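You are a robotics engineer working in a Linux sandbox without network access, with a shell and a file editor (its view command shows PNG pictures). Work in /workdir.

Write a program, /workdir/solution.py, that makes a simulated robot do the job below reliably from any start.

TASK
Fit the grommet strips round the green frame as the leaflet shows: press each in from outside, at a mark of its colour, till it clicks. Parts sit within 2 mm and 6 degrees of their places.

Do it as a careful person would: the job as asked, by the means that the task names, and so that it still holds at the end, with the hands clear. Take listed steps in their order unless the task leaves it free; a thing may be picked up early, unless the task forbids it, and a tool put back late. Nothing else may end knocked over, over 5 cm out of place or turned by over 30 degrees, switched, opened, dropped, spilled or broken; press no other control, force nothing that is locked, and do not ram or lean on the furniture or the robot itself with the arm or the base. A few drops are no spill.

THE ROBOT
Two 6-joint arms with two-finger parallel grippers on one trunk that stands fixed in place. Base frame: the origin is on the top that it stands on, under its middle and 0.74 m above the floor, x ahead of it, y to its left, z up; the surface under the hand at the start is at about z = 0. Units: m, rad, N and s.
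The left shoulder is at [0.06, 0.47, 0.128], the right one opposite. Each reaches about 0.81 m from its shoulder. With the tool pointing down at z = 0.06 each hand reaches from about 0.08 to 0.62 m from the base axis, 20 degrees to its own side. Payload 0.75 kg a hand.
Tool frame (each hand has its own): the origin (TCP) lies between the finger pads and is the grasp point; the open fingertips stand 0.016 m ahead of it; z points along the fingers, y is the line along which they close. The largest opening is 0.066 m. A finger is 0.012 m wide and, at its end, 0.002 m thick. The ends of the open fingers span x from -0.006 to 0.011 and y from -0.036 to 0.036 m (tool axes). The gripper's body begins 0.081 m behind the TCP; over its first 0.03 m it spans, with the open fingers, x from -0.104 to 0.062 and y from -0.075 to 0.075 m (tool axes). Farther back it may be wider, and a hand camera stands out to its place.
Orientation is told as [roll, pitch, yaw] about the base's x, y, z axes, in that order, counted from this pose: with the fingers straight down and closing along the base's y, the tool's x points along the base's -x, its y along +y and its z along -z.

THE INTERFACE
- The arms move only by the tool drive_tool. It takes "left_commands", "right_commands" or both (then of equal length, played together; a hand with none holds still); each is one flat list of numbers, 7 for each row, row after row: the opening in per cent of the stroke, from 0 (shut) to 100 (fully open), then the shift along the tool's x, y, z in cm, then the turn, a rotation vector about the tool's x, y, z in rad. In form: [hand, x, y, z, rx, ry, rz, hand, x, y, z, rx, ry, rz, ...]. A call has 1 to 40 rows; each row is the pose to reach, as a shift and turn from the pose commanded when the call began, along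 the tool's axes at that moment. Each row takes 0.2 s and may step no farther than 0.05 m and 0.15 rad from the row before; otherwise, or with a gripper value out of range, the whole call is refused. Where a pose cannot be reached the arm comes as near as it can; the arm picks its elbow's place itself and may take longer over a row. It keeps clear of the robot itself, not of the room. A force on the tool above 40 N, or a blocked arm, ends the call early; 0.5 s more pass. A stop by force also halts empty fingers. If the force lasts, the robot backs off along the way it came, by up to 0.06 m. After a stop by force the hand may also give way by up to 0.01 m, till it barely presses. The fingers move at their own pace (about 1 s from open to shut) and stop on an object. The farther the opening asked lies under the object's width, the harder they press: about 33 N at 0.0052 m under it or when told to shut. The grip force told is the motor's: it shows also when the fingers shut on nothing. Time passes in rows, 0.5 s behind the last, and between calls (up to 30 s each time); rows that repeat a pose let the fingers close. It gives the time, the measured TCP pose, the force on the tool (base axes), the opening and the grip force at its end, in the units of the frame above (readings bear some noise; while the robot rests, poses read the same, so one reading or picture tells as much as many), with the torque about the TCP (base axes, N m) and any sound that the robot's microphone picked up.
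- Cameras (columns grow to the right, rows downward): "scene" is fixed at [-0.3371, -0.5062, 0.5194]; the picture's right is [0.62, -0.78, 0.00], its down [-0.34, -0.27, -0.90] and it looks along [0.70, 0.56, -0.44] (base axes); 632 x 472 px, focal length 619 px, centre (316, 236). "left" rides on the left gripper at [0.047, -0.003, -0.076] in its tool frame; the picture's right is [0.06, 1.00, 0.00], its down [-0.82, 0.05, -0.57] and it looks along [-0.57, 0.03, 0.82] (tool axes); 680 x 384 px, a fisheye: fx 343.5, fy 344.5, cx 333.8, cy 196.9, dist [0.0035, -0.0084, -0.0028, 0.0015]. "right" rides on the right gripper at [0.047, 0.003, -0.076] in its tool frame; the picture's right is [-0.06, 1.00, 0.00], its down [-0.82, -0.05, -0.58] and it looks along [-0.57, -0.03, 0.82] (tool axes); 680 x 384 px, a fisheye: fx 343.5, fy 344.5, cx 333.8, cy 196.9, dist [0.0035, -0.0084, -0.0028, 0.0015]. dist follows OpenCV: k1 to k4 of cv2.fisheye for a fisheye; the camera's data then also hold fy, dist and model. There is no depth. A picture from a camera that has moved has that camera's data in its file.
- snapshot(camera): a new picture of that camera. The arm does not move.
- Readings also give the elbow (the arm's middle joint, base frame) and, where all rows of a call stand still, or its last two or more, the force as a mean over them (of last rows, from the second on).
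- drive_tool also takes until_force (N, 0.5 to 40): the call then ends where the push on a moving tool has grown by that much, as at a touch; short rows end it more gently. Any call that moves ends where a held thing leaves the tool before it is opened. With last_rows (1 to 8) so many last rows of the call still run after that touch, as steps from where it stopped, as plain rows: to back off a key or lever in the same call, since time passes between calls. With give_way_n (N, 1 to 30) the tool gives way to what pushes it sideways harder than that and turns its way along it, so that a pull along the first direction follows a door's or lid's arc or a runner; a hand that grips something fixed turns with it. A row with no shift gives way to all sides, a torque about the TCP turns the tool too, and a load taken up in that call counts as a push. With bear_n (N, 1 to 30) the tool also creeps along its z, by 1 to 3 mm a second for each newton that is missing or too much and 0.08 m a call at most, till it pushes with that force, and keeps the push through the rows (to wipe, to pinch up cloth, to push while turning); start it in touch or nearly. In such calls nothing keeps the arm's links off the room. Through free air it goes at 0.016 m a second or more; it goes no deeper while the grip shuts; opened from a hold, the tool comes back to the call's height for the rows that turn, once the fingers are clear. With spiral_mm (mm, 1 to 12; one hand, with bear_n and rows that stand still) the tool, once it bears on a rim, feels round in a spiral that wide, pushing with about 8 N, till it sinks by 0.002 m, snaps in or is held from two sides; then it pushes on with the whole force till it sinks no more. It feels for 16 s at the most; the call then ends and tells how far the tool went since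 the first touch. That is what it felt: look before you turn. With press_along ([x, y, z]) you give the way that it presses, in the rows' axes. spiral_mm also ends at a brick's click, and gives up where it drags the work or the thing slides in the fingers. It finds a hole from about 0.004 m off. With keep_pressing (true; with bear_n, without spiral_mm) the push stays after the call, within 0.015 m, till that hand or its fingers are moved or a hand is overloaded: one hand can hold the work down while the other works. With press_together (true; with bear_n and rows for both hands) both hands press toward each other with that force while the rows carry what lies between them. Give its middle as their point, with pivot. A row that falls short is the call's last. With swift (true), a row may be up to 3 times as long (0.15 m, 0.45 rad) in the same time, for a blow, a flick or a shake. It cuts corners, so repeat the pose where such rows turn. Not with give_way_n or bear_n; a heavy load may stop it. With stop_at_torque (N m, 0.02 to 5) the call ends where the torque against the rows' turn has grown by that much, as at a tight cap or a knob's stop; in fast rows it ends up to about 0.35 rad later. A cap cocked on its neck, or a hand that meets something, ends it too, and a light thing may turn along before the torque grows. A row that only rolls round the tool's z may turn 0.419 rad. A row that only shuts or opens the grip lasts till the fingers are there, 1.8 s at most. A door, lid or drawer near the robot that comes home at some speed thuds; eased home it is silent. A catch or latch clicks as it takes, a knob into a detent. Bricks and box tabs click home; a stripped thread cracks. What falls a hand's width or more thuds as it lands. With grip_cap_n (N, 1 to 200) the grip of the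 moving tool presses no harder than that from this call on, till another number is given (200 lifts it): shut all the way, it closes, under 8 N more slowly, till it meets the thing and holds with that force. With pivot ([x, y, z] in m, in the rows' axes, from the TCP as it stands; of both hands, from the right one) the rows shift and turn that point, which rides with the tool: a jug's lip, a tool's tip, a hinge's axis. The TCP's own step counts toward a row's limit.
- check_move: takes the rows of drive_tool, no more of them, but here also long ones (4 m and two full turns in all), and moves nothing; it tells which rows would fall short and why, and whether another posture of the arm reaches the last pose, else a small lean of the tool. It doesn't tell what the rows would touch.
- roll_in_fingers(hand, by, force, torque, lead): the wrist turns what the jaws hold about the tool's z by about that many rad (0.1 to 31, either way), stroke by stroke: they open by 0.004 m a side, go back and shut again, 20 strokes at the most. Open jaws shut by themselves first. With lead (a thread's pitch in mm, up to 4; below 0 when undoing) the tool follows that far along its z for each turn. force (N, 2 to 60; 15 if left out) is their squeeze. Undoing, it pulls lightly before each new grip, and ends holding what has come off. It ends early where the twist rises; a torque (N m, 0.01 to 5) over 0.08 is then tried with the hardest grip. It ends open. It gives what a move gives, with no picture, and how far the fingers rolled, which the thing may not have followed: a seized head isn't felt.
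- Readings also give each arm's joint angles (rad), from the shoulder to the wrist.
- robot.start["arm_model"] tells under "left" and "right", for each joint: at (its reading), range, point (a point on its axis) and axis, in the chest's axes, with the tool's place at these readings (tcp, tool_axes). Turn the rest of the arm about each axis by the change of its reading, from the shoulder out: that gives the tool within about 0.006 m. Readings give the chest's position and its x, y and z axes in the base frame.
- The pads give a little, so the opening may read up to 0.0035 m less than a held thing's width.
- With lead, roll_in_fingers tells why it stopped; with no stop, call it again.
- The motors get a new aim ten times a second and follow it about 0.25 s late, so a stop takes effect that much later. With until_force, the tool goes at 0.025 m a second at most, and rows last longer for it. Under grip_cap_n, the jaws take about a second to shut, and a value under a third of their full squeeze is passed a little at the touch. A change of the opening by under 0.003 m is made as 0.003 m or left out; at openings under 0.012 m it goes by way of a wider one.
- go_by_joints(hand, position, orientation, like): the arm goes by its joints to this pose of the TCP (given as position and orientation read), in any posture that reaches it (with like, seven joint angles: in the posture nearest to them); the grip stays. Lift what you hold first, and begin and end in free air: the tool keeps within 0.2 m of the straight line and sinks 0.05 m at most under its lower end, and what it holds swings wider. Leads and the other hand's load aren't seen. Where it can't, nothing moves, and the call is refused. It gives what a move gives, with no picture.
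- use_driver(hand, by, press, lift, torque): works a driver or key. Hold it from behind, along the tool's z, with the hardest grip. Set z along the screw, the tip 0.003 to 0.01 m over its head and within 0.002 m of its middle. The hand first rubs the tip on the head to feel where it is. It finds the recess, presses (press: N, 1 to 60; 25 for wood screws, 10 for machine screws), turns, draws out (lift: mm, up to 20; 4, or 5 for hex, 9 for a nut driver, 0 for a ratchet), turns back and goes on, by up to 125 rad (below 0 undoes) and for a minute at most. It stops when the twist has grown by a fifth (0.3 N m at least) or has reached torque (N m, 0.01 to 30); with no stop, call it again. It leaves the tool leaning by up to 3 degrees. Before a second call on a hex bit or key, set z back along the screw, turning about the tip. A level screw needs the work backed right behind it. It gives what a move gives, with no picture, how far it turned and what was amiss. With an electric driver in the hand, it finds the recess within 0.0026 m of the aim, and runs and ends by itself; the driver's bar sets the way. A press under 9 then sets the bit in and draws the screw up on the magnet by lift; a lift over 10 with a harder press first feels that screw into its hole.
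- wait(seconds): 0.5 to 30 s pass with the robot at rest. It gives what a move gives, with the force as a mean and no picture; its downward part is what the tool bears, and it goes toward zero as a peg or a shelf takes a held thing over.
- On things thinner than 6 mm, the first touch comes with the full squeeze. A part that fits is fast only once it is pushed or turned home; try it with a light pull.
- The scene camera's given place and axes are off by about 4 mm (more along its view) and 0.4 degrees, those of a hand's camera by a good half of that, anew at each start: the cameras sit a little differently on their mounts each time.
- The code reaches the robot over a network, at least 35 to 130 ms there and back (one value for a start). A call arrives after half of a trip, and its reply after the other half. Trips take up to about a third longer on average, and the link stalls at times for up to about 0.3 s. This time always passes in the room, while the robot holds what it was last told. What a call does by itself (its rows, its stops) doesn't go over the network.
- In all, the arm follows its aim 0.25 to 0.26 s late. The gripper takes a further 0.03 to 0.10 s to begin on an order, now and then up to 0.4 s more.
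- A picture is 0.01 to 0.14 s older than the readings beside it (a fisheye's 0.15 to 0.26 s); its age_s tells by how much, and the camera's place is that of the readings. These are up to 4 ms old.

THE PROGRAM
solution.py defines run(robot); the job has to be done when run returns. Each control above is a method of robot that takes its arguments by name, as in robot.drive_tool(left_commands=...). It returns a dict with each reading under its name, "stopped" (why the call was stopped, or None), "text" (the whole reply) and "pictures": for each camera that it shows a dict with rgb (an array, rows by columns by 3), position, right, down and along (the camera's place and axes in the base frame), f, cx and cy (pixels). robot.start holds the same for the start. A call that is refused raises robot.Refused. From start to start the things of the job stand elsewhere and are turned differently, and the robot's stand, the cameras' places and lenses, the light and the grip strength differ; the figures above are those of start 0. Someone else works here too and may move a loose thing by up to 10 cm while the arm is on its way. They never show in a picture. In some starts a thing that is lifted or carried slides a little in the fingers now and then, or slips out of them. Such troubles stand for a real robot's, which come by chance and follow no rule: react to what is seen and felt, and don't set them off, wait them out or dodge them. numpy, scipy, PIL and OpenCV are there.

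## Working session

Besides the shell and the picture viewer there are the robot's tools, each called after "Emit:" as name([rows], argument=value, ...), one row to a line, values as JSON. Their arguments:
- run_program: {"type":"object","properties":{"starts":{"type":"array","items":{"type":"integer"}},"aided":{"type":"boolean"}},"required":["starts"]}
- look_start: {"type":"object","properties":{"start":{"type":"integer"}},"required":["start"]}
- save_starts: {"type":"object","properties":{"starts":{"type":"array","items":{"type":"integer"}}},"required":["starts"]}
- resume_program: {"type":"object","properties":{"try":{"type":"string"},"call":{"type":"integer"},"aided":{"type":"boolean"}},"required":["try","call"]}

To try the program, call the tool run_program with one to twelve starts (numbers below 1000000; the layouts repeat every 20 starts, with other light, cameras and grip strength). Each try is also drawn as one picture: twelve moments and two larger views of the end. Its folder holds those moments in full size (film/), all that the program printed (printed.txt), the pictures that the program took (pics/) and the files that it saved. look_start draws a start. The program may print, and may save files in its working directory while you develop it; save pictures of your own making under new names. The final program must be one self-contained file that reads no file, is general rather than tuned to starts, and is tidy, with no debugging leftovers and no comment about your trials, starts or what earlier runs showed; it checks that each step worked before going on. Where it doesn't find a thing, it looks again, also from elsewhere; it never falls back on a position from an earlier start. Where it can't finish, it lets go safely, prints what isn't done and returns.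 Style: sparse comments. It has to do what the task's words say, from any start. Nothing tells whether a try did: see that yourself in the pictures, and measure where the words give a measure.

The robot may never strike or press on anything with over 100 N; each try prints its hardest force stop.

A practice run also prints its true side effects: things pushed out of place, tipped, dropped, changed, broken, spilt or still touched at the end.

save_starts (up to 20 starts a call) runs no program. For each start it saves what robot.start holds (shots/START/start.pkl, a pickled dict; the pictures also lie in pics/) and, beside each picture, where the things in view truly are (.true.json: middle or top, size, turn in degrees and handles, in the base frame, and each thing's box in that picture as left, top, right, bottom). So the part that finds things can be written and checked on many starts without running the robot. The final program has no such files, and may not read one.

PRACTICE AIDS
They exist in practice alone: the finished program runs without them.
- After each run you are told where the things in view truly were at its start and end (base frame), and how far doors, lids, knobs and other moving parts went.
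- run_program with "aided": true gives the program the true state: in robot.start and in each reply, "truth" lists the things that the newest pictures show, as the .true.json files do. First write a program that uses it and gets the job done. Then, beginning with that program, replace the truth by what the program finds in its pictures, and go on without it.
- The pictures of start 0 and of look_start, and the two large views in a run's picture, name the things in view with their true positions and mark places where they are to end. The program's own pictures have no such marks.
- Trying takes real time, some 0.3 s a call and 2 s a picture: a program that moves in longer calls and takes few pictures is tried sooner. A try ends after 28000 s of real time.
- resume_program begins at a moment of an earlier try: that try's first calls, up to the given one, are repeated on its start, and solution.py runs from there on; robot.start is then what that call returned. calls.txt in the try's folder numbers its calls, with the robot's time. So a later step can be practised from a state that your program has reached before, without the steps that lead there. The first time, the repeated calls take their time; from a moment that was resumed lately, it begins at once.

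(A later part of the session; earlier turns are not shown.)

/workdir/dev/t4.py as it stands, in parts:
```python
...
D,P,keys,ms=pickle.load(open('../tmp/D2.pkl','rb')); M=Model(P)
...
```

```bash
cd /workdir; cat dev/t4.py; cat solution.py | tail -60; cat dev/t11.py; python3 -c "
import pickle
st=pickle.load(open('shots/0/start.pkl','rb'))
print(st.keys()); print(st['arm_model']); p=st['pictures']['left']; print({k:v for k,v in p.items() if k!='rgb'})"
```

```text
from ba import *; from kin import *
D,P,keys,ms=pickle.load(open('../tmp/D2.pkl','rb')); M=Model(P)
st=pickle.load(open('../shots/0/start.pkl','rb'))
np.set_printoptions(precision=2,suppress=True,linewidth=200)
side='left'; K=Kin(st,side); data=[]
for k in keys:
    p,T,e=D[k]
    if e[1]!=side: continue
    q=np.array(e[4][side+'_joint angles'])[K.idx]; Tt=toolT(e[4],side); X=inv(Tt)@campose(p)
    r=resid(p,T,M,ms[k]); w=1/(1+(r/.4)**2)
    A=np.array([(resid(p,se3(np.eye(6)[i]*h)@T,M,ms[k])-r)/h for i,h in enumerate([.01]*3+[1e-4]*3)]).T
    H=A.T@(A*w[:,None])/.3**2; C=np.linalg.inv(H)
    Tf,pts,axs=K.fk(q,True)
    q=q+least_squares(lambda d: np.r_[tovec(inv(K.fk(q+d))@Tt)*[1,1,1,.1,.1,.1],d*.01],np.zeros(6)).x
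    data.append((k,q,X,T,C,Tt))
def grav(q):
    T,pts,axs=K.fk(q,True); ms_=[(1,(pts[1]+pts[2])/2,.8),(2,(pts[2]+pts[4])/2,.7),(4,(pts[4]*.6+T[:3,3]*.4),.5),(5,ap(T,np.array([-.02,0,-.12])),.5)]
    return np.array([sum(np.cross(c-pts[j],[0,0,-9.8*m])@axs[j] for l,c,m in ms_ if l>=j) for j in range(6)])
G=[grav(d[1]) for d in data]
def errs(x,use):
    out=[]
    for (k,q,X,T,C,Tt),g in zip(data,G):
        dq=x[:6]*.01+(x[13:19]*.01*g if 'g' in use else 0)+(x[20:26]*.01*np.sin(q)+x[26:32]*.01*np.cos(q) if 's' in use else 0)+(x[32:38]*.01*q if 'l' in use else 0)
        Tc=K.fk(q+dq)@inv(K.fk(q))@Tt@X@se3(x[6:12]*[.001,.001,.001,.01,.01,.01]); Fr=np.eye(4); Fr[:3,3]=[.34,.0985,.088+x[12]*.001]
        Tp=inv(Tc)@Fr; Tp[:3,3]*=1000*105.2/105*(1+x[19]*.01)
        out.append(tovec(Tp@inv(T)))
    return out
for use in ('','g','gl','gs'):
    def res(x):
        return np.r_[np.concatenate([np.linalg.solve(np.linalg.cholesky(d[4]+np.diag([.2**2]*3+[.002**2]*3)),e) for e,d in zip(errs(x,use),data)]),x[:6]/5,x[6:9]/2.5,x[9:12]/.4,x[12]/10,x[13:19]/3,x[19]/.5,x[20:]/2]
    r=least_squares(res,np.zeros(38),loss='soft_l1'); x=r.x
    print(use,r.cost,'off',x[:6],'cam',x[6:12],'z',x[12],'k',x[13:19],'scale',x[19],x[20:])
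    E=np.array([np.r_[e[:3]+np.cross(e[3:],[0,-14,105]),np.degrees(e[3:])] for e in errs(x,use)]); print(np.median(np.abs(E),0))
    if use=='gs':
        for d,e in zip(data,E): print(d[0].ljust(10),e,np.sqrt(np.diag(d[4]))[:3])
        for T in Ts:
            qn=s.ik(T,qc); s.z=np.clip(s.z+(qn-qc)/BAND,-1,1); qc=qn
        s.last=s.r.drive_tool(**{s.side+'_commands':[float(v) for v in rows]},**kw); s.g=g; s.cmd=Ts[-1]
        LOG.append(('move',s.side,Ts[-1],g,kw,{k:v for k,v in s.last.items() if k not in('pictures',)}))
        if s.last['stopped']: print('STOP',s.last['stopped'])
        return s.last
    def go(s,T,step=35,ang=0.13,hold=0,**kw):
        v=tovec(inv(s.cmd)@T); n=int(max(1,np.ceil(np.linalg.norm(v[:3])/step),np.ceil(np.linalg.norm(v[3:])/ang)))
        return s.path([s.cmd@se3(v*k/n) for k in range(1,n+1)]+[T]*hold,**kw)
    def shot(s,name,cam=None):
        o=s.r.snapshot(camera=cam or s.side); p=o['pictures'][cam or s.side]
        LOG.append(('shot',s.side,name,p,{k:v for k,v in s.last.items() if k not in('pictures',)},o.get('truth')))
        s.truth=o.get('truth'); return p
    def fine(s,G,tol=.5,n=6,rtol=.012):
        for i in range(n+1):
            T=s.meas(); e=np.r_[G[:3,3]-T[:3,3],Rot.from_matrix(G[:3,:3]@T[:3,:3].T).as_rotvec()]
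            if i==n or (np.abs(e[:3]).max()<tol and np.abs(e[3:]).max()<rtol): break
            q=s.q(); J=s.fk(q,True)[1]
            if np.abs(e[:3]).max()>2.5 or np.abs(e[3:]).max()>rtol: d=s.ik(G,q)-q; d[np.abs(d)<BAND*.25]=0
            else:
                cols=[3,4]+([2] if abs(e[2])>tol else []); d=np.zeros(6); k=len(cols)
                d[cols]=np.linalg.solve(J[:k,cols],e[:k])
            dc=d+(np.sign(d)-s.z)*BAND*.8*(d!=0); qc=s.ik(s.cmd,q)
            s.go(s.fk(qc+dc),hold=1,step=10,ang=.05)
        print('  fine',i,deg(e)); return e
def dump(): pickle.dump(LOG,open('log.pkl','wb'))
FP=np.array([113.351,7.462,0,-0.719,0,-0.127,0,-0.093,3.295,4.818,37.693,75.329,117.671,164.773,216.584,273.026,329.484,6.431,11.22,15.929,5.527,1.765,14.115,9.416,3.502,3.134,4.162,3.355,0,2.72])
M=Model(FP)
SP={n:np.array([L,4,5,.0087,9.4,9.6,1.58,0,1,0,1.8]) for n,L in((4,17.92),(3,13.33),(2,8.51))}
def findstrip(p,T,n):
    T=T.copy(); P=SP[n]; uv=proj(p,T[:3,3])
    ch=chan(p['rgb'].astype(np.float32),n); cov=mask(p,T,P,n); yy,xx=np.mgrid[-40:41,-70:71]; g=np.stack([xx,yy],-1)+uv.round(); tp=cov(g).astype(np.float32)
    reg=cv2.getRectSubPix(ch,(141+70,81+70),tuple(uv.round())); sc=cv2.matchTemplate(reg,tp,cv2.TM_CCOEFF_NORMED); _,v,_,loc=cv2.minMaxLoc(sc)
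    T[:3,3]=rays(p,uv+np.array(loc)-35)*np.linalg.norm(T[:3,3]); return sfit(p,T,P,n)
def place(k):
    c,t,n=M.at(k*9.416); x=-n; z=np.array([0,0,1.]); return pose(c+n*3.5,np.c_[x,np.cross(z,x),z])
import base64
ST,CMD,LAST=pickle.loads(base64.b64decode(b'gASVdyQAAAAAAAB9lCiMB3N0b3BwZWSUTowEdGV4dJRYwwIAAHQ6IDAuMApsZWZ0X3Bvc2l0aW9uOiBbMC4zNDc0LCAwLjA2MTksIDAuMjQwMl0KbGVmdF9vcmllbnRhdGlvbjogWzAuMDIsIDAuMDE0LCAtMC4wMDVdCmxlZnRfZm9yY2U6IFstMC4zLCAyLjUsIC0wLjldCmxlZnRfdG9ycXVlOiBbLTAuMDcsIC0wLjA0LCAwLjAyXQpsZWZ0X2dyaXBwZXJfd2lkdGg6IDAuMDY2CmxlZnRfZmluZ2VyX2ZvcmNlOiAwLjEKbGVmdF9qb2ludCBhbmdsZXM6IFswLjk1NiwgMC42MTQsIDAuMCwgMC42MTMsIDAuMDAyLCAxLjkzOSwgMC45NTFdCmxlZnRfZWxib3c6IFswLjE4OCwgMC4yODkxLCAwLjMzOV0KcmlnaHRfcG9zaXRpb246IFswLjQwMSwgLTAuMzExLCAwLjI0MjVdCnJpZ2h0X29yaWVudGF0aW9uOiBbLTAuMDA5LCAwLjAxOSwgMC4wMDJdCnJpZ2h0X2ZvcmNlOiBbLTAuOCwgLTAuMSwgMC4wXQpyaWdodF90b3JxdWU6IFswLjAxLCAtMC4wMSwgLTAuMDJdCnJpZ2h0X2dyaXBwZXJfd2lkdGg6IDAuMDY2CnJpZ2h0X2Zpbmdlcl9mb3JjZTogMC4wCnJpZ2h0X2pvaW50IGFuZ2xlczogWzAuNDM2LCAwLjA3MywgMC4wLCAxLjQzMywgMC4wLCAxLjY1NiwgMC40MzNdCnJpZ2h0X2VsYm93OiBbMC4xMzM5LCAtMC40MzYsIDAuNDIyOV0KY2hlc3QgcG9zaXRpb246IFstMC4wMDAxLCAtMC4wLCAwLjEyOF0KY2hlc3QgYXhlczogW1sxLjAsIDAuMCwgMC4wXSwgWzAuMCwgMS4wLCAwLjBdLCBbMC4wLCAwLjAsIDEuMF1dlIwBdJRHAAAAAAAAAACMDWxlZnRfcG9zaXRpb26UXZQoRz/WO801qFh5Rz+vsVtXPqs2Rz/Ovt+kP+XJZYwQbGVmdF9vcmllbnRhdGlvbpRdlChHP5R64UeuFHtHP4ysCDEm6XlHv3R64UeuFHtljApsZWZ0X2ZvcmNllF2UKEe/0zMzMzMzM0dABAAAAAAAAEe/7MzMzMzMzWWMC2xlZnRfdG9ycXVllF2UKEe/seuFHrhR7Ee/pHrhR64Ue0c/lHrhR64Ue2WMEmxlZnRfZ3JpcHBlcl93aWR0aJRHP7DlYEGJN0yMEWxlZnRfZmluZ2VyX2ZvcmNllEc/uZmZmZmZmowRbGVmdF9qb2ludCBhbmdsZXOUXZQoRz/ul41P3ztkRz/jpeNT987ZRwAAAAAAAAAARz/jnbItDlYERz9gYk3S8an8Rz//BiTdLxqgRz/ubpeNT987ZYwKbGVmdF9lbGJvd5RdlChHP8gQYk3S8apHP9KAnUlRgqpHP9WyLQ5WBBlljA5yaWdodF9wb3NpdGlvbpRdlChHP9mp++dsi0RHv9PnbItDlYFHP88KPXCj1wpljBFyaWdodF9vcmllbnRhdGlvbpRdlChHv4Jul41P3ztHP5N0vGp++dtHP2BiTdLxqfxljAtyaWdodF9mb3JjZZRdlChHv+mZmZmZmZpHv7mZmZmZmZpHAAAAAAAAAABljAxyaWdodF90b3JxdWWUXZQoRz+EeuFHrhR7R7+EeuFHrhR7R7+UeuFHrhR7ZYwTcmlnaHRfZ3JpcHBlcl93aWR0aJRHP7DlYEGJN0yMEnJpZ2h0X2Zpbmdlcl9mb3JjZZRHAAAAAAAAAACMEnJpZ2h0X2pvaW50IGFuZ2xlc5RdlChHP9vnbItDlYFHP7KwIMSbpeNHAAAAAAAAAABHP/btkWhysCFHAAAAAAAAAABHP/p++dsi0OVHP9u2RaHKwINljAtyaWdodF9lbGJvd5RdlChHP8Ejopx3mmtHv9vnbItDlYFHP9sQyylenhtljA5jaGVzdCBwb3NpdGlvbpRdlChHvxo24uscQy1HgAAAAAAAAABHP8BiTdLxqfxljApjaGVzdCBheGVzlF2UKF2UKEc/8AAAAAAAAEcAAAAAAAAAAEcAAAA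AAAAAAGVdlChHAAAAAAAAAABHP/AAAAAAAABHAAAAAAAAAABlXZQoRwAAAAAAAAAARwAAAAAAAAAARz/wAAAAAAAAZWWMCHBpY3R1cmVzlH2UKIwFc2NlbmWUfZQojAhwb3NpdGlvbpSMFm51bXB5Ll9jb3JlLm11bHRpYXJyYXmUjAxfcmVjb25zdHJ1Y3SUk5SMBW51bXB5lIwHbmRhcnJheZSTlEsAhZRDAWKUh5RSlChLAUsDhZRoMIwFZHR5cGWUk5SMAmY4lImIh5RSlChLA4wBPJROTk5K/////0r/////SwB0lGKJQxiJ0t7gC5PVv8KGp1fKMuC/V1uxv+ye4D+UdJRijAVyaWdodJRoL2gySwCFlGg0h5RSlChLAUsDhZRoPIlDGF8HzhlR2uM/8BZIUPwY6b8AAAAAAAAAAJR0lGKMBGRvd26UaC9oMksAhZRoNIeUUpQoSwFLA4WUaDyJQxhQ/Bhz1xLWv71SliGOddG/BTQRNjy97L+UdJRijAVhbG9uZ5RoL2gySwCFlGg0h5RSlChLAUsDhZRoPIlDGEOtad5xiuY/MZkqGJXU4T/cRgN4CyTcv5R0lGKMAWaUR0CDWmZmZmZmjAJjeJRHQHPAAAAAAACMAmN5lEdAbYAAAAAAAIwFYWdlX3OURz+6HKwIMSbpdYwFcmlnaHSUfZQojAhwb3NpdGlvbpRoL2gySwCFlGg0h5RSlChLAUsDhZRoPIlDGDC7Jw8LtdY/cvkP6bev079ZhjjWxW3UP5R0lGKMBXJpZ2h0lGgvaDJLAIWUaDSHlFKUKEsBSwOFlGg8iUMYeekmMQisrD/ecYqO5PLvP4iFWtO844S/lHSUYowEZG93bpRoL2gySwCFlGg0h5RSlChLAUsDhZRoPIlDGNUJaCJseOo/RGlv8IXJpL90tRX7y+7hP5R0lGKMBWFsb25nlGgvaDJLAIWUaDSHlFKUKEsBSwOFlGg8iUMY+THmriXk4T84+MJkqmCkv6qCUUmdgOq/lHSUYmhWR0B1eAAAAAAAjAJjeJRHQHTczMzMzM2MAmN5lEdAaJzMzMzMzYwCZnmUR0B1iAAAAAAAjARkaXN0lGgvaDJLAIWUaDSHlFKUKEsBSwSFlGg8iUMgeekmMQisbD8VjErqBDSBv8e6uI0G8Ga/+n5qvHSTWD+UdJRijAVtb2RlbJSMB2Zpc2hleWWUjAVhZ2Vfc5RHP8qfvnbItDl1jARsZWZ0lH2UKIwIcG9zaXRpb26UaC9oMksAhZRoNIeUUpQoSwFLA4WUaDyJQxju68A5I0rTP9Xnaiv2l60/r5RliGNd1D+UdJRijAVyaWdodJRoL2gySwCFlGg0h5RSlChLAUsDhZRoPIlDGAfOGVHaG6y//Bhz1xLy7z9R2ht8YTKVP5R0lGKMBGRvd26UaC9oMksAhZRoNIeUUpQoSwFLA4WUaDyJQxiitDf4wmTqPzcawFsgQaE/5j+k374O4j+UdJRijAVhbG9uZ5RoL2gySwCFlGg0h5RSlChLAUsDhZRoPIlDGMSxLm6jAeI/Gw3gLZCgqD8NcayL22jqv5R0lGJoVkdAdXgAAAAAAIwCY3iUR0B03MzMzMzNjAJjeZRHQGiczMzMzM2MAmZ5lEdAdYgAAAAAAIwEZGlzdJRoL2gySwCFlGg0h5RSlChLAUsEhZRoPIlDIHnpJjEIrGw/FYxK6gQ0gb/HuriNBvBmv/p+arx0k1g/lHSUYowFbW9kZWyUjAdmaXNoZXlllIwFYWdlX3OURz/Nsi0OVgQZdXWMCWFybV9tb2RlbJR9lChohX2UKIwCYXSUXZQoRz/unIyTINmURz/jp1zQu27WRwAAAAAAAAAARz/jnV5KODJ2Rz9RNATqSowVRz//ByCFsYVJRz/ua/h2nsLOZYwFcmFuZ2WUXZQoXZQoR8AIb0SRKYiQR0AIb0SRKYiQZV2UKEe//QrQPZqVQkc/84w0waisXGVdlChHAAAAAAAAAABHAAAAAAAAAABlXZQoRz+h37k4m1IAR0AI2oBJZntfZV2UKEfACG9EkSmIkEdACG9EkSmIkGVdlChHv/1SVGCqZMNHQAGXxvvSc9ZlXZQoR8AIb0SRKYiQR0AIb0SRKYiQZWWMBXBvaW50lF2UKF2UKEc/rrhR64UeuEc/3hR64UeuFEe/qJN0vGp++mVdlChHP664UeuFHrhHP94UeuFHrhRHAAAAAAAAAABlXZQoRz+uuFHrhR64Rz/eFHrhR64URwAAAAAAAAAAZV2UKEc/yAaNuLrHEUc/0n1WbPQfIUc/yv7FbVz6rWVdlChHP9L08NhE0BRHP8FHrhR64UhHP9HPqs2eg+RlXZQoRz/WbPQfIS13Rz+tv0h/y5I6Rz/T987ZFoc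rZV2UKEc/1lK9PDYRNEc/rsVtXPqs2kc/yoWHk92X9mVljARheGlzlF2UKF2UKEcAAAAAAAAAAEcAAAAAAAAAAEe/8AAAAAAAAGVdlChHP+onUlRgqmVHP+JwOvt+kQBHAAAAAAAAAABlXZQoRwAAAAAAAAAARwAAAAAAAAAARwAAAAAAAAAAZV2UKEc/6idSVGCqZUc/4nA6+36RAEcAAAAAAAAAAGVdlChHv+FcKPXCj1xHP+ifvnbItDlHv9WPxQSBbwBlXZQoRz/qKPXCj1wpRz/ibcXWOIZZR79QYk3S8an8ZV2UKEc/juy/sVtXP0e/lEZzgdfb9Uc/7/2K2rn1WmVljAZzbGlkZXOUXZQoiYmJiYmJiWWMA3RjcJRdlChHP9Y9cKPXCj1HP6++dsi0OVhHP7y/sVtXPqtljAl0b29sX2F4ZXOUXZQoXZQoR7/v/y5I6KceRz92Hk92X9iuRz+Nfb9If8uSZV2UKEc/d1jiGWUr1Ec/7/5ckdFOPEc/lCw8nuy/sWVdlChHv41JUYKpkwxHP5RGc4HX2/VHv+/9itq59VplZXVoWn2UKGizXZQoRz/b7NSqEOAiRz+ylpGnXNC7RwAAAAAAAAAARz/28BEKE385R78mSEDhcZ+ARz/6gydnTRYzRz/bs6aLGaQWZWi1XZQoXZQoR8AIb0SRKYiQR0AIb0SRKYiQZV2UKEe//QrQPZqVQkc/84w0waisXGVdlChHAAAAAAAAAABHAAAAAAAAAABlXZQoRz+h37k4m1IAR0AI2oBJZntfZV2UKEfACG9EkSmIkEdACG9EkSmIkGVdlChHv/1SVGCqZMNHQAGXxvvSc9ZlXZQoR8AIb0SRKYiQR0AIb0SRKYiQZWVovl2UKF2UKEc/rrhR64UeuEe/3hR64UeuFEe/qJN0vGp++mVdlChHP664UeuFHrhHv94UeuFHrhRHAAAAAAAAAABlXZQoRz+uuFHrhR64R7/eFHrhR64URwAAAAAAAAAAZV2UKEc/wRnOB19v0ke/2+KCQLeANEc/0t+kP+XJHWVdlChHP9QgxJul41RHv9Z7sv7FbV1HP9Oy/sVtXPtlXZQoRz/Z6eGwiaAnR7/Tye7L+xW1Rz/UG9pRGc4HZV2UKEc/2cd5prULD0e/09itq59Vm0c/ytDlYEGJN2VlaMddlChdlChHAAAAAAAAAABHAAAAAAAAAABHP/AAAAAAAABlXZQoR7/bDYRNATqTRz/tAGjbi6xxRwAAAAAAAAAAZV2UKEcAAAAAAAAAAEcAAAAAAAAAAEcAAAAAAAAAAGVdlChHv9sNhE0BOpNHP+0AaNuLrHFHAAAAAAAAAABlXZQoRz/s8NhE0BOpRz/a/sVtXPqtRz+wfIS13MY/ZV2UKEe/2wvg3tKIzkc/7QBo24uscUe/Kjbi6xxDLWVdlChHv5QsPJ7sv7FHv4NATqSowVVHv+/+XJHRTjxlZWjQXZQoiYmJiYmJiWVo0l2UKEc/2an752yLREe/0+dsi0OVgUc/vU/fO2RaHWVo1F2UKF2UKEe/7/5ckdFOPEe/ZUyYXwb2lEc/k1qFh5PdmGVdlChHv2YeT3Zf2K5HP/AAAAAAAABHv4ML4N7SiM5lXZQoR7+TWoWHk92YR7+DQE6kqMFVR7/v/lyR0U48ZWV1dXVoL2gySwCFlGg0h5RSlChLAUsESwSGlGg5jAJmOJSJiIeUUpQoSwNoPU5OTkr/////Sv////9LAHSUYolDgHK5ypnPD++/NSvKGU3Ezr9C9uvCyo9aP8riKKTuOHdAqiWaUlDEzr83eJZEGg/vP91VSTXhuYq/WtbrFAdcMcCfLbNylpxZP7N48LuUvYq/77xKqkr/778LPdljUgJdQAAAAAAAAAAAAAAAAAAAAAAAAAAAAAAAAAAAAAAAAPA/lHSUYn2UKIwHc3RvcHBlZJROjAR0ZXh0lFhyAwAAdDogOTEuNQpsZWZ0X3Bvc2l0aW9uOiBbMC4yOTg2LCAwLjMzMDUsIDAuMjYwM10KbGVmdF9vcmllbnRhdGlvbjogWy0wLjAxMiwgMC4wMDIsIDAuMDAyXQpsZWZ0X2ZvcmNlOiBbLTAuMywgLTAuNCwgLTAuM10KbGVmdF9tZWFuIGZvcmNlOiBbMC4yNCwgLTAuMzQsIDAuMjRdCmxlZnRfdG9ycXVlOiBbLTAuMDMsIC0wLjA0LCAwLjA0XQpsZWZ0X2dyaXBwZXJfd2lkdGg6IDAuMDY2CmxlZnRfZmluZ2VyX2ZvcmNlOiAwLjAKbGVmdF9qb2ludCBhbmdsZXM6IFswLjUyLCAtMC4yNzIsIDAuMCwgMS43NTQsIDAuMDEyLCAxLjY1NiwgMC41MjRdCmxlZnRfZWxib3c6IFswLjA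0LCAwLjQ4MiwgMC40MzNdCnJpZ2h0X3Bvc2l0aW9uOiBbMC4zNzA4LCAtMC4wMTgsIDAuMTA3XQpyaWdodF9vcmllbnRhdGlvbjogWzAuMTE1LCAwLjAwOSwgMC4yNV0KcmlnaHRfZm9yY2U6IFs5LjAsIDEzLjIsIDAuN10KcmlnaHRfbWVhbiBmb3JjZTogWzguNjEsIDEyLjYyLCAxLjQyXQpyaWdodF90b3JxdWU6IFstMC4xMSwgMC4wMiwgLTAuMDVdCnJpZ2h0X2dyaXBwZXJfd2lkdGg6IDAuMDY1OApyaWdodF9maW5nZXJfZm9yY2U6IDAuMApyaWdodF9qb2ludCBhbmdsZXM6IFswLjkzNCwgMC42ODQsIDAuMCwgMC45NDQsIDAuMDk2LCAxLjQ0NywgMC42NzVdCnJpZ2h0X2VsYm93OiBbMC4yLCAtMC4yODEsIDAuMzIyOV0KcmlnaHQgam9pbnRzIGFsbG93IGEgdHVybiBhYm91dCB0aGUgdG9vbCdzIHogb2Y6IFsyLjI2OSwgLTMuNjY1XQpjaGVzdCBwb3NpdGlvbjogWy0wLjAwMDEsIC0wLjAsIDAuMTI4XQpjaGVzdCBheGVzOiBbWzEuMCwgMC4wLCAwLjBdLCBbMC4wLCAxLjAsIDAuMF0sIFswLjAsIDAuMCwgMS4wXV0Kc3RvcHMgc28gZmFyOiAxLCB0aGUgaGFyZGVzdCBhdCA0MCBOlGgER0BW4AAAAAAAjA1sZWZ0X3Bvc2l0aW9ulF2UKEc/0xxDLKV6eEc/1SbpeNT99Ec/0KjBVMmF8GWMEGxlZnRfb3JpZW50YXRpb26UXZQoR7+Ik3S8an76Rz9gYk3S8an8Rz9gYk3S8an8ZYwKbGVmdF9mb3JjZZRdlChHv9MzMzMzMzNHv9mZmZmZmZpHv9MzMzMzMzNljA9sZWZ0X21lYW4gZm9yY2WUXZQoRz/OuFHrhR64R7/Vwo9cKPXDRz/OuFHrhR64ZYwLbGVmdF90b3JxdWWUXZQoR7+euFHrhR64R7+keuFHrhR7Rz+keuFHrhR7ZYwSbGVmdF9ncmlwcGVyX3dpZHRolEc/sOVgQYk3TIwRbGVmdF9maW5nZXJfZm9yY2WURwAAAAAAAAAAjBFsZWZ0X2pvaW50IGFuZ2xlc5RdlChHP+Cj1wo9cKRHv9FocrAgxJxHAAAAAAAAAABHP/wQYk3S8apHP4iTdLxqfvpHP/p++dsi0OVHP+DEm6XjU/hljApsZWZ0X2VsYm93lF2UKEc/pHrhR64Ue0c/3tkWhysCDEc/27ZFocrAg2WMDnJpZ2h0X3Bvc2l0aW9ulF2UKEc/17sv7FbV0Ee/km6XjU/fO0c/u2RaHKwIMWWMEXJpZ2h0X29yaWVudGF0aW9ulF2UKEc/vXCj1wo9cUc/gm6XjU/fO0c/0AAAAAAAAGWMC3JpZ2h0X2ZvcmNllF2UKEdAIgAAAAAAAEdAKmZmZmZmZkc/5mZmZmZmZmWMEHJpZ2h0X21lYW4gZm9yY2WUXZQoR0AhOFHrhR64R0ApPXCj1wo9Rz/2uFHrhR64ZYwMcmlnaHRfdG9ycXVllF2UKEe/vCj1wo9cKUc/lHrhR64Ue0e/qZmZmZmZmmWME3JpZ2h0X2dyaXBwZXJfd2lkdGiURz+w2ETQE6kqjBJyaWdodF9maW5nZXJfZm9yY2WURwAAAAAAAAAAjBJyaWdodF9qb2ludCBhbmdsZXOUXZQoRz/t41P3ztkXRz/l41P3ztkXRwAAAAAAAAAARz/uNT987ZFoRz+4k3S8an76Rz/3Jul41P30Rz/lmZmZmZmaZYwLcmlnaHRfZWxib3eUXZQoRz/JmZmZmZmaR7/R++dsi0OWRz/UqmTC+De1ZYwvcmlnaHQgam9pbnRzIGFsbG93IGEgdHVybiBhYm91dCB0aGUgdG9vbCdzIHogb2aUXZQoR0ACJul41P30R8ANUeuFHrhSZYwOY2hlc3QgcG9zaXRpb26UXZQoR78aNuLrHEMtR4AAAAAAAAAARz/AYk3S8an8ZYwKY2hlc3QgYXhlc5RdlChdlChHP/AAAAAAAABHAAAAAAAAAABHAAAAAAAAAABlXZQoRwAAAAAAAAAARz/wAAAAAAAARwAAAAAAAAAAZV2UKEcAAAAAAAAAAEcAAAAAAAAAAEc/8AAAAAAAAGVljAxzdG9wcyBzbyBmYXKUjBYxLCB0aGUgaGFyZGVzdCBhdCA0MCBOlIwFdHJ1dGiUXZQofZQojARuYW1llIwJZnJhbWUgamlnlIwGY2VudHJllF2UKEc/1cKPXCj1w0c/08an752yLUc/qRaHKwIMSmWMBHNpemWUXZQoRz/lYEGJN0vHRz/LxqfvnbI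tRz+41P3ztkWiZYwDeWF3lEfAVoAAAAAAAIwEdGlsdJRLAIwKZm9vdF90b3BfepRdlChHAAAAAAAAAABHP7jU/fO2RaJldX2UKGo1AQAAjBNzaG9ydCBncm9tbWV0IHN0cmlwlGo3AQAAXZQoRz/RysCDEm6YR7/T987ZFocrRz+Kn752yLQ5ZWo5AQAAXZQoRz+RaHKwIMScRz+EeuFHrhR7Rz+MrAgxJul5ZWo7AQAAR8BVwAAAAAAAajwBAABLWmo9AQAAXZQoRz+AYk3S8an8Rz+SbpeNT987ZXV9lChqNQEAAIwTc2hvcnQgZ3JvbW1ldCBzdHJpcJRqNwEAAF2UKEc/0ZmZmZmZmke/0AAAAAAAAEc/ip++dsi0OWVqOQEAAF2UKEc/kWhysCDEnEc/hHrhR64Ue0c/jKwIMSbpeWVqOwEAAEfAVcAAAAAAAGo8AQAAS1pqPQEAAF2UKEc/gGJN0vGp/Ec/km6XjU/fO2V1fZQoajUBAACMFG1lZGl1bSBncm9tbWV0IHN0cmlwlGo3AQAAXZQoRz/VgQYk3S8bR7/TxqfvnbItRz+Kn752yLQ5ZWo5AQAAXZQoRz+bpeNT987ZRz+EeuFHrhR7Rz+MrAgxJul5ZWo7AQAAR8BVwAAAAAAAajwBAABLWmo9AQAAXZQoRz+AYk3S8an8Rz+SbpeNT987ZXV9lChqNQEAAIwUbWVkaXVtIGdyb21tZXQgc3RyaXCUajcBAABdlChHP9VP3ztkWh1Hv8+dsi0OVgRHP4qfvnbItDllajkBAABdlChHP5ul41P3ztlHP4R64UeuFHtHP4ysCDEm6XllajsBAABHwFXAAAAAAABqPAEAAEtaaj0BAABdlChHP4BiTdLxqfxHP5Jul41P3ztldX2UKGo1AQAAjBJsb25nIGdyb21tZXQgc3RyaXCUajcBAABdlChHP9km6XjU/fRHv9LhR64UeuFHP4qfvnbItDllajkBAABdlChHP6Jul41P3ztHP4R64UeuFHtHP4ysCDEm6XllajsBAABHwFXAAAAAAABqPAEAAEtaaj0BAABdlChHP4BiTdLxqfxHP5Jul41P3ztldX2UKGo1AQAAjBJsb25nIGdyb21tZXQgc3RyaXCUajcBAABdlChHP9jU/fO2RaJHv8tDlYEGJN1HP4qfvnbItDllajkBAABdlChHP6Jul41P3ztHP4R64UeuFHtHP4ysCDEm6XllajsBAABHwFXAAAAAAABqPAEAAEtaaj0BAABdlChHP4BiTdLxqfxHP5Jul41P3ztldX2UKGo1AQAAjBJsb25nIGdyb21tZXQgc3RyaXCUajcBAABdlChHP9fO2RaHKwJHv5N0vGp++dtHP7XCj1wo9cNlajkBAABdlChHP6Jul41P3ztHP4R64UeuFHtHP4ysCDEm6XllajsBAABHQC4AAAAAAABqPAEAAEtaaj0BAABdlChHP7R64UeuFHtHP7cKPXCj1wpldX2UKGo1AQAAjBJsb25nIGdyb21tZXQgc3RyaXCUajcBAABdlChHP9wIMSbpeNVHv9KwIMSbpeNHP4qfvnbItDllajkBAABdlChHP6Jul41P3ztHP4R64UeuFHtHP4ysCDEm6XllajsBAABHwFXAAAAAAABqPAEAAEtaaj0BAABdlChHP4BiTdLxqfxHP5Jul41P3ztldX2UKGo1AQAAjBJsb25nIGdyb21tZXQgc3RyaXCUajcBAABdlChHP9u2RaHKwINHv8rhR64UeuFHP4qfvnbItDllajkBAABdlChHP6Jul41P3ztHP4R64UeuFHtHP4ysCDEm6XllajsBAABHwFXAAAAAAABqPAEAAEtaaj0BAABdlChHP4BiTdLxqfxHP5Jul41P3ztldX2UKGo1AQAAjBJsb25nIGdyb21tZXQgc3RyaXCUajcBAABdlChHP9tkWhysCDFHv8CDEm6XjVBHP4qfvnbItDllajkBAABdlChHP6Jul41P3ztHP4R64UeuFHtHP4ysCDEm6XllajsBAABHwFXAAAAAAABqPAEAAEtaaj0BAABdlChHP4BiTdLxqfxHP5Jul41P3ztldX2UKGo1AQAAjBRtZWRpdW0gZ3JvbW1ldCBzdHJpcJRqNwEAAF2UKEc/1Q5WBBiTdUe/x64UeuFHrkc/ip++dsi0OWVqOQEAAF2UKEc/m6XjU/fO2Uc/hHrhR64Ue0c/jKwIMSbpeWVqOwEAAEfAVcAAAAAAAGo8AQAAS1pqPQEAAF2UKEc/gGJN0vGp/Ec/km6XjU/fO2V1fZQoajUBAACMFG1lZGl1bSBncm9tbWV0IHN0cmlwlGo3AQAAXZQoRz/U3S8an753R7+/fO2RaHKwRz+Kn752yLQ5ZWo5AQA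AXZQoRz+bpeNT987ZRz+EeuFHrhR7Rz+MrAgxJul5ZWo7AQAAR8BVwAAAAAAAajwBAABLWmo9AQAAXZQoRz+AYk3S8an8Rz+SbpeNT987ZXV9lChqNQEAAIwTc2hvcnQgZ3JvbW1ldCBzdHJpcJRqNwEAAF2UKEc/0VgQYk3S8ke/yBBiTdLxqkc/ip++dsi0OWVqOQEAAF2UKEc/kWhysCDEnEc/hHrhR64Ue0c/jKwIMSbpeWVqOwEAAEfAVcAAAAAAAGo8AQAAS1pqPQEAAF2UKEc/gGJN0vGp/Ec/km6XjU/fO2V1fZQoajUBAACME3Nob3J0IGdyb21tZXQgc3RyaXCUajcBAABdlChHP9Em6XjU/fRHv8BBiTdLxqhHP4qfvnbItDllajkBAABdlChHP5FocrAgxJxHP4R64UeuFHtHP4ysCDEm6XllajsBAABHwFXAAAAAAABqPAEAAEtaaj0BAABdlChHP4BiTdLxqfxHP5Jul41P3ztldX2UKGo1AQAAjBNncm9tbWV0IHN0cmlwIGJvYXJklGo3AQAAXZQoRz/Vwo9cKPXDR7/LpeNT987ZRz94k3S8an76ZWo5AQAAXZQoRz/QAAAAAAAARz/NcKPXCj1xRz+GhysCDEm6ZWo7AQAAR8BVwAAAAAAAajwBAABLAGo9AQAAXZQoRwAAAAAAAAAARz+GhysCDEm6ZXVldYeULg=='))
def resume(robot,side,g):
    class R: start=ST
    A=Arm(R,side,g); A.r=robot; A.cmd=CMD; A.last=LAST; return A
def extra(r): return [l for l in r['text'].split('\n') if not l.startswith(('left','right','chest','t:'))]
ZS=(-.7,-2,.5,1.5,2.5)
def run(robot):
  try:
    A=resume(robot,'right',100); n=4
    F=pose([344.22,97.3,83.55],Rot.from_rotvec(np.radians([-1.21,.5,-1.03])).as_matrix()); P=place(35)
    def look(nm,up=True):
        nonlocal F
        p=A.shot(nm); C=A.cam(p); T=inv(C)@F
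        if up: T,m=fit(p,T,M,(3,2),holes=False); F=C@T
        return deg(tovec(inv(T@P)@inv(A.X)@pose([5.3,.77,15.2])@inv(tool([0,0,0],-np.pi/2))))
    G=lambda z: F@P@tool([.5,0,z],-np.pi/2)@pose([-5.3,-.77,-15.2])
    A.go(G(18),hold=2,g=45); look('a'); A.fine(G(8),tol=.8); look('b')
    for z in ZS:
        A.fine(G(z),tol=.5,n=8); print(z,look('c%s'%z))
        r=A.path([A.cmd]*7,g=0); print('   ',r['right_gripper_width'],r['right_finger_force'],look('g%s'%z,False),extra(r)); A.path([A.cmd]*3,g=45)
        if 'heard' in r: break
    look('end')
  finally: dump()
exec(open('../solution.py').read().split('import base64')[0])
import json
seen={}
for s in range(20):
    th=json.load(open(f'../shots/{s}/pics/000_scene.true.json'))['things']; j=[t for t in th if 'jig' in t['name']]; b=[t for t in th if 'board' in t['name']]; lf=[t for t in th if 'leaflet' in t['name']]
    st=pickle.load(open(f'../shots/{s}/start.pkl','rb'))
    print(s,[(t['centre'],t['yaw']) for t in j+b+lf],np.round(st['chest position'],3),np.round(st['left_position'],2),np.round(st['right_position'],2))
    if j: seen[(tuple(j[0]['centre']),j[0]['yaw'])]=st
for (c,yaw),st in seen.items():
    class R: start=st
    a=np.radians(yaw+90); F=pose([c[0]*1000,c[1]*1000,85],Rot.from_rotvec([0,0,a]).as_matrix())@pose([0,-210.5,0]); print(c,yaw)
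    for side in ('left','right'):
        A=Arm(R,side); sh=A.pt[1]; o=''
        for k in (23,29,35,-35,-29,-23,12.5,17.5,-12.5,-17.5,4,8,-4,-8):
            W=[(F@place(k)@tool([x,0,-2],0,0)@pose([0,0,-215.]))[:3,3]-sh for x in (-28,0)]; d=max(np.linalg.norm(w) for w in W)
            x=(F@place(k))[:3,0]; ang=np.degrees(np.arctan2(np.cross(W[1],x)[2],W[1][:2]@x[:2]))
            o+='%5s:%3d/%4d'%(k,d,ang) if d<660 else ''
        print('  ',side,o)
print(np.linalg.norm(A.pt[2]-A.pt[1]),np.linalg.norm(A.pt[4]-A.pt[2]))
dict_keys(['stopped', 'text', 't', 'left_position', 'left_orientation', 'left_force', 'left_torque', 'left_gripper_width', 'left_finger_force', 'left_joint angles', 'left_elbow', 'right_position', 'right_orientation', 'right_force', 'right_torque', 'right_gripper_width', 'right_finger_force', 'right_joint angles', 'right_elbow', 'chest position', 'chest axes', 'pictures', 'arm_model'])
{'left': {'at': [0.95661, 0.61418, 0.0, 0.61296, 0.00105, 1.93924, 0.95068], 'range': [[-3.05433, 3.05433], [-1.81514, 1.22173], [0.0, 0.0], [0.03491, 3.10669], [-3.05433, 3.05433], [-1.8326, 2.19911], [-3.05433, 3.05433]], 'point': [[0.06, 0.47, -0.048], [0.06, 0.47, 0.0], [0.06, 0.47, 0.0], [0.1877, 0.2889, 0.2109], [0.2962, 0.135, 0.2783], [0.3504, 0.0581, 0.312], [0.3488, 0.0601, 0.2072]], 'axis': [[0.0, 0.0, -1.0], [0.8173, 0.5762, 0.0], [0.0, 0.0, 0.0], [0.8173, 0.5762, 0.0], [-0.5425, 0.7695, -0.3369], [0.8175, 0.5759, -0.001], [0.0151, -0.0198, 0.9997]], 'slides': [False, False, False, False, False, False, False], 'tcp': [0.3475, 0.062, 0.1123], 'tool_axes': [[-0.9999, 0.0054, 0.0144], [0.0057, 0.9998, 0.0197], [-0.0143, 0.0198, -0.9997]]}, 'right': {'at': [0.43633, 0.07261, 0.0, 1.43361, -0.00017, 1.65702, 0.43284], 'range': [[-3.05433, 3.05433], [-1.81514, 1.22173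], [0.0, 0.0], [0.03491, 3.10669], [-3.05433, 3.05433], [-1.8326, 2.19911], [-3.05433, 3.05433]], 'point': [[0.06, -0.47, -0.048], [0.06, -0.47, 0.0], [0.06, -0.47, 0.0], [0.1336, -0.4357, 0.2949], [0.3145, -0.3513, 0.3078], [0.4049, -0.3092, 0.3142], [0.4028, -0.3101, 0.2095]], 'axis': [[0.0, 0.0, 1.0], [-0.4227, 0.9063, 0.0], [0.0, 0.0, 0.0], [-0.4227, 0.9063, 0.0], [0.9044, 0.4218, 0.0644], [-0.4226, 0.9063, -0.0002], [-0.0197, -0.0094, -0.9998]], 'slides': [False, False, False, False, False, False, False], 'tcp': [0.401, -0.311, 0.1145], 'tool_axes': [[-0.9998, -0.0026, 0.0189], [-0.0027, 1.0, -0.0093], [-0.0189, -0.0094, -0.9998]]}}
{'position': array([0.3014, 0.0578, 0.3182]), 'right': array([-0.0549,  0.9983,  0.0207]), 'down': array([0.8248, 0.0337, 0.5643]), 'along': array([ 0.5627,  0.0481, -0.8253]), 'f': 343.5, 'cx': 333.8, 'cy': 196.9, 'fy': 344.5, 'dist': array([ 0.0035, -0.0084, -0.0028,  0.0015]), 'model': 'fisheye', 'age_s': 0.232}
```

View /workdir/start0/pics/000_scene.png

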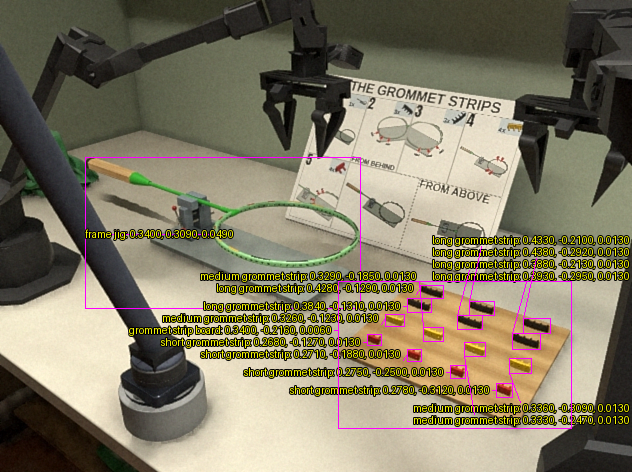

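View /workdir/start0/pics/000_left.png

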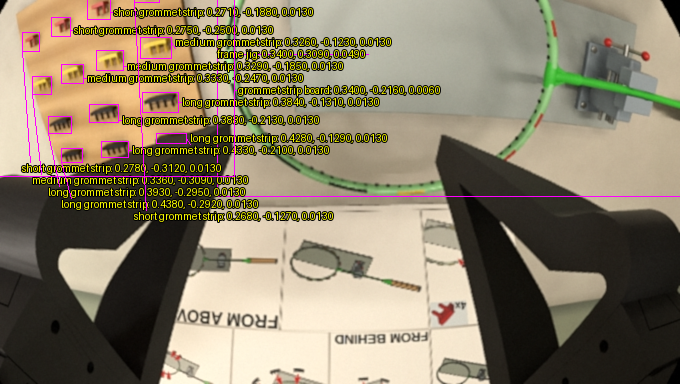

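View /workdir/start0/pics/000_right.png

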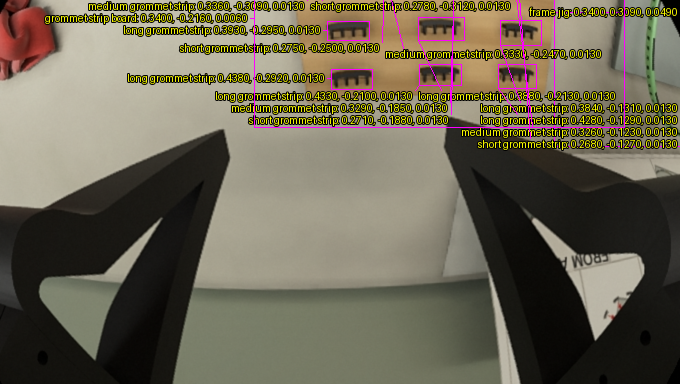

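```bash
cd /workdir/dev; python3 t4.py 2>&1 | head -12; python3 t11.py | cut -c1-260; df -h /workdir | tail -1; ls ../runs/023_start0 ../runs/023_start0/pics | head -30; head -5 ../runs/023_start0/calls.txt | cut -c1-200
```

```text
 677.8892971887117 off [-0.76 -2.06  2.1   5.01 -3.13 -6.97] cam [-0.12  2.09 -7.22 -0.54 -0.09 -0.06] z 5.499981508509078 k [0. 0. 0. 0. 0. 0.] scale 0.9311094763238181 [0. 0. 0. 0. 0. 0. 0. 0. 0. 0. 0. 0. 0. 0. 0. 0. 0. 0.]
[1.16 0.87 0.59 0.12 0.14 0.12]
g 526.6880796101996 off [-0.74 -4.14  1.    4.93 -1.93 -6.87] cam [-0.14  2.55 -7.96 -0.11 -0.09 -0.04] z 10.720181907408874 k [ 0.    0.22  0.07 -0.9  -1.44 -0.03] scale 0.8252767950295653 [0. 0. 0. 0. 0. 0. 0. 0. 0. 0. 0. 0. 0. 0. 0. 0. 0. 0.]
[1.11 0.53 0.34 0.15 0.17 0.11]
gl 297.5073677131489 off [-1.56 -6.35  8.81  4.98  2.11 -6.94] cam [-0.63  1.73 -7.55  0.    0.    0.02] z 10.162248923015282 k [ 0.    0.66 -1.09 -3.45 -3.07 -0.03] scale 0.6816371715581193 [-0.    0.    0.    0.    0.   -0.   -0.    0.    0.   -0.   -0.    0.    0.82 -3.75 -2.01 -2.06 -3.13 -0.04]
[0.87 0.23 0.26 0.14 0.1  0.13]
gs 275.55010427778745 off [-1.03 -9.42  7.83  4.13  0.98 -6.93] cam [-0.75  1.01 -7.13  0.12  0.05  0.05] z 8.060374426478175 k [-0.    0.58 -1.01 -4.98 -5.21 -0.04] scale 0.6353859121932341 [ 0.74 -2.89 -2.35 -3.24 -4.45  0.08 -0.59  3.71  2.46  0.88  3.42 -0.09  0.    0.    0.    0.    0.    0.  ]
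[0.76 0.2  0.21 0.1  0.09 0.12]
004L240    [-0.78  0.12  0.3  -0.1  -0.19 -0.26] [0.14 0.17 0.16]
004L225    [-0.78  0.03  0.14 -0.14 -0.08 -0.23] [0.16 0.19 0.14]
004L210    [-0.68 -0.17  0.67 -0.26 -0.07 -0.21] [0.11 0.14 0.14]
004L195    [-0.66 -0.04  0.44 -0.16  0.07 -0.14] [0.11 0.14 0.15]
0 [([0.34, 0.309, 0.049], -90.0), ([0.34, -0.216, 0.006], -87.0)] [-0.   -0.    0.13] [0.35 0.06 0.24] [ 0.4  -0.31  0.24]
1 [([0.34, 0.309, 0.049], -90.0), ([0.325, -0.22, 0.006], -90.0)] [-0.    0.    0.13] [0.34 0.08 0.24] [ 0.31 -0.16  0.29]
2 [([0.34, 0.309, 0.049], -90.0), ([0.325, -0.22, 0.006], -90.0)] [-0.   -0.    0.13] [0.35 0.06 0.24] [ 0.31 -0.17  0.24]
3 [([0.29, 0.309, 0.049], -90.0), ([0.288, -0.212, 0.006], -83.0)] [-0.    0.    0.13] [0.29 0.04 0.27] [ 0.3  -0.18  0.24]
4 [([0.34, 0.259, 0.049], -90.0), ([0.325, -0.27, 0.006], -90.0)] [ 0.   -0.    0.13] [0.29 0.03 0.24] [ 0.4  -0.33  0.24]
5 [([0.34, 0.259, 0.049], -90.0), ([0.325, -0.27, 0.006], -90.0)] [0.   0.   0.13] [0.28 0.05 0.28] [ 0.4  -0.4   0.24]
6 [([0.36, 0.246, 0.049], -95.0), ([0.321, -0.27, 0.006], -89.0)] [-0.    0.    0.13] [0.4  0.47 0.28] [ 0.33 -0.3   0.28]
7 [([0.275, 0.276, 0.049], -97.0), ([0.556, 0.069, 0.133], -91.0)] [ 0.   -0.    0.13] [0.35 0.05 0.24] [ 0.29 -0.2   0.27]
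8 [([0.34, 0.309, 0.049], -90.0), ([0.325, -0.22, 0.006], -90.0)] [-0.   -0.    0.13] [0.35 0.06 0.24] [ 0.31 -0.17  0.28]
9 [([0.34, 0.309, 0.049], -90.0), ([0.325, -0.22, 0.006], -90.0)] [0.   0.   0.13] [0.34 0.11 0.24] [ 0.36 -0.27  0.24]
10 [([0.29, 0.309, 0.049], -90.0), ([0.275, -0.214, 0.006], -86.0)] [ 0.   -0.    0.13] [0.34 0.08 0.24] [ 0.35 -0.23  0.24]
11 [([0.34, 0.259, 0.049], -90.0), ([0.326, -0.273, 0.006], -92.0)] [0.   0.   0.13] [0.35 0.06 0.24] [ 0.34 -0.31  0.24]
12 [([0.29, 0.309, 0.049], -90.0), ([0.554, 0.02, 0.133], -89.0)] [ 0.   -0.    0.13] [0.35 0.06 0.24] [ 0.3  -0.19  0.26]
13 [([0.34, 0.259, 0.049], -90.0), ([0.325, -0.27, 0.006], -90.0)] [-0.   -0.    0.13] [0.29 0.02 0.24] [ 0.36 -0.34  0.31]
14 [([0.34, 0.309, 0.049], -90.0), ([0.325, -0.22, 0.006], -90.0)] [ 0.   -0.    0.13] [0.34 0.09 0.24] [ 0.28 -0.21  0.29]
15 [([0.34, 0.259, 0.049], -90.0), ([0.607, -0.019, 0.133], -90.0)] [ 0.   -0.    0.13] [0.35 0.05 0.24] [ 0.3  -0.3   0.32]
16 [([0.34, 0.309, 0.049], -90.0), ([0.325, -0.22, 0.006], -90.0)] [-0.   -0.    0.13] [0.29 0.04 0.28] [ 0.31 -0.17  0.24]
17 [([0.34, 0.309, 0.049], -90.0), ([0.325, -0.22, 0.006], -90.0)] [-0.    0.    0.13] [0.35 0.05 0.24] [ 0.31 -0.17  0.24]
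18 [([0.34, 0.259, 0.049], -90.0), ([0.325, -0.27, 0.006], -90.0)] [-0.   -0.    0.13] [0.35 0.07 0.24] [ 0.4  -0.36  0.24]
19 [([0.29, 0.259, 0.049], -90.0), ([0.275, -0.27, 0.006], -90.0)] [ 0.   -0.    0.13] [0.29 0.04 0.24] [ 0.39 -0.38  0.24]
(0.34, 0.309, 0.049) -90.0
   left    23:609/-147   29:634/-169   35:630/ 162  -35:597/ 138  -29:540/ 108  -23:477/  80 12.5:528/-115 17.5:572/-132-12.5:398/  34-17.5:431/  59    4:441/ -71    8:480/ -94   -4:390/ -23   -8:385/   5
   right    29:621/  85   35:570/  49  -35:541/  14  -29:547/ -25  -23:583/ -57-17.5:631/ -78
(0.29, 0.309, 0.049) -90.0
   left    23:577/-143   29:605/-165   35:606/ 167  -35:578/ 142  -29:525/ 113  -23:461/  86 12.5:491/-111 17.5:537/-128-12.5:378/  42-17.5:413/  66    4:407/ -66    8:443/ -90   -4:361/ -16   -8:360/  12
   right    23:658/ 108   29:594/  81   35:545/  44  -35:520/   9  -29:530/ -30  -23:570/ -62-17.5:619/ -82
(0.34, 0.259, 0.049) -90.0
   left    23:644/-143  -35:641/ 140  -29:584/ 110  -23:520/  82 12.5:558/-111 17.5:604/-128-12.5:438/  38-17.5:473/  62    4:472/ -66    8:508/ -90   -4:424/ -18   -8:422/  10
   right    23:650/ 114   29:584/  88   35:532/  52  -35:501/  17  -29:503/ -23  -23:539/ -56-12.5:635/ -97-17.5:585/ -76
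(0.36, 0.246, 0.049) -95.0
   left   -35:645/ 136  -29:585/ 105  -23:523/  78 12.5:578/-115 17.5:623/-132-12.5:445/  32-17.5:477/  57    4:490/ -71    8:529/ -94   -4:438/ -23   -8:432/   4
   right    23:631/ 110   29:566/  83   35:516/  47  -35:489/  12  -29:497/ -28  -23:535/ -61-12.5:635/-101-17.5:583/ -81
(0.275, 0.276, 0.049) -97.0
   left    23:585/-143   29:613/-165   35:614/ 166  -35:585/ 142  -29:531/ 112  -23:467/  86 12.5:500/-111 17.5:545/-128-12.5:385/  41-17.5:420/  65    4:414/ -66    8:451/ -90   -4:368/ -17   -8:367/  12
   right    23:595/  99   29:535/  71   35:492/  33  -35:477/  -2  -29:498/ -42  -23:545/ -74 17.5:651/ 116-12.5:651/-112-17.5:597/ -93
(0.29, 0.259, 0.049) -90.0
   left    23:613/-139   29:645/-162   35:649/ 169  -35:623/ 144  -29:571/ 115  -23:505/  88 12.5:523/-107 17.5:571/-125-12.5:420/  44-17.5:457/  68    4:440/ -61    8:474/ -85   -4:398/ -11   -8:399/  16
   right    23:619/ 110   29:554/  83   35:505/  47  -35:478/  11  -29:486/ -28  -23:524/ -61-12.5:624/-101-17.5:572/ -81
305.9129614776072 300.05987735783674
/dev/vda        252G  2.1G   80G   3% /
../runs/023_start0:
calls.txt
film
film.png
log.pkl
pics
printed.txt
solution.py

../runs/023_start0/pics:
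067_right.json
067_right.png
070_right.json
070_right.png
075_right.json
075_right.png
081_right.json
081_right.png
086_right.json
086_right.png
092_right.json
092_right.png
097_right.json
097_right.png
103_right.json
103_right.png
108_right.json
108_right.png
114_right.json
114_right.png
1 2.2 s drive_tool
2 4.8 s drive_tool
3 4.9 s snapshot
4 6.1 s drive_tool
5 6.2 s snapshot
```

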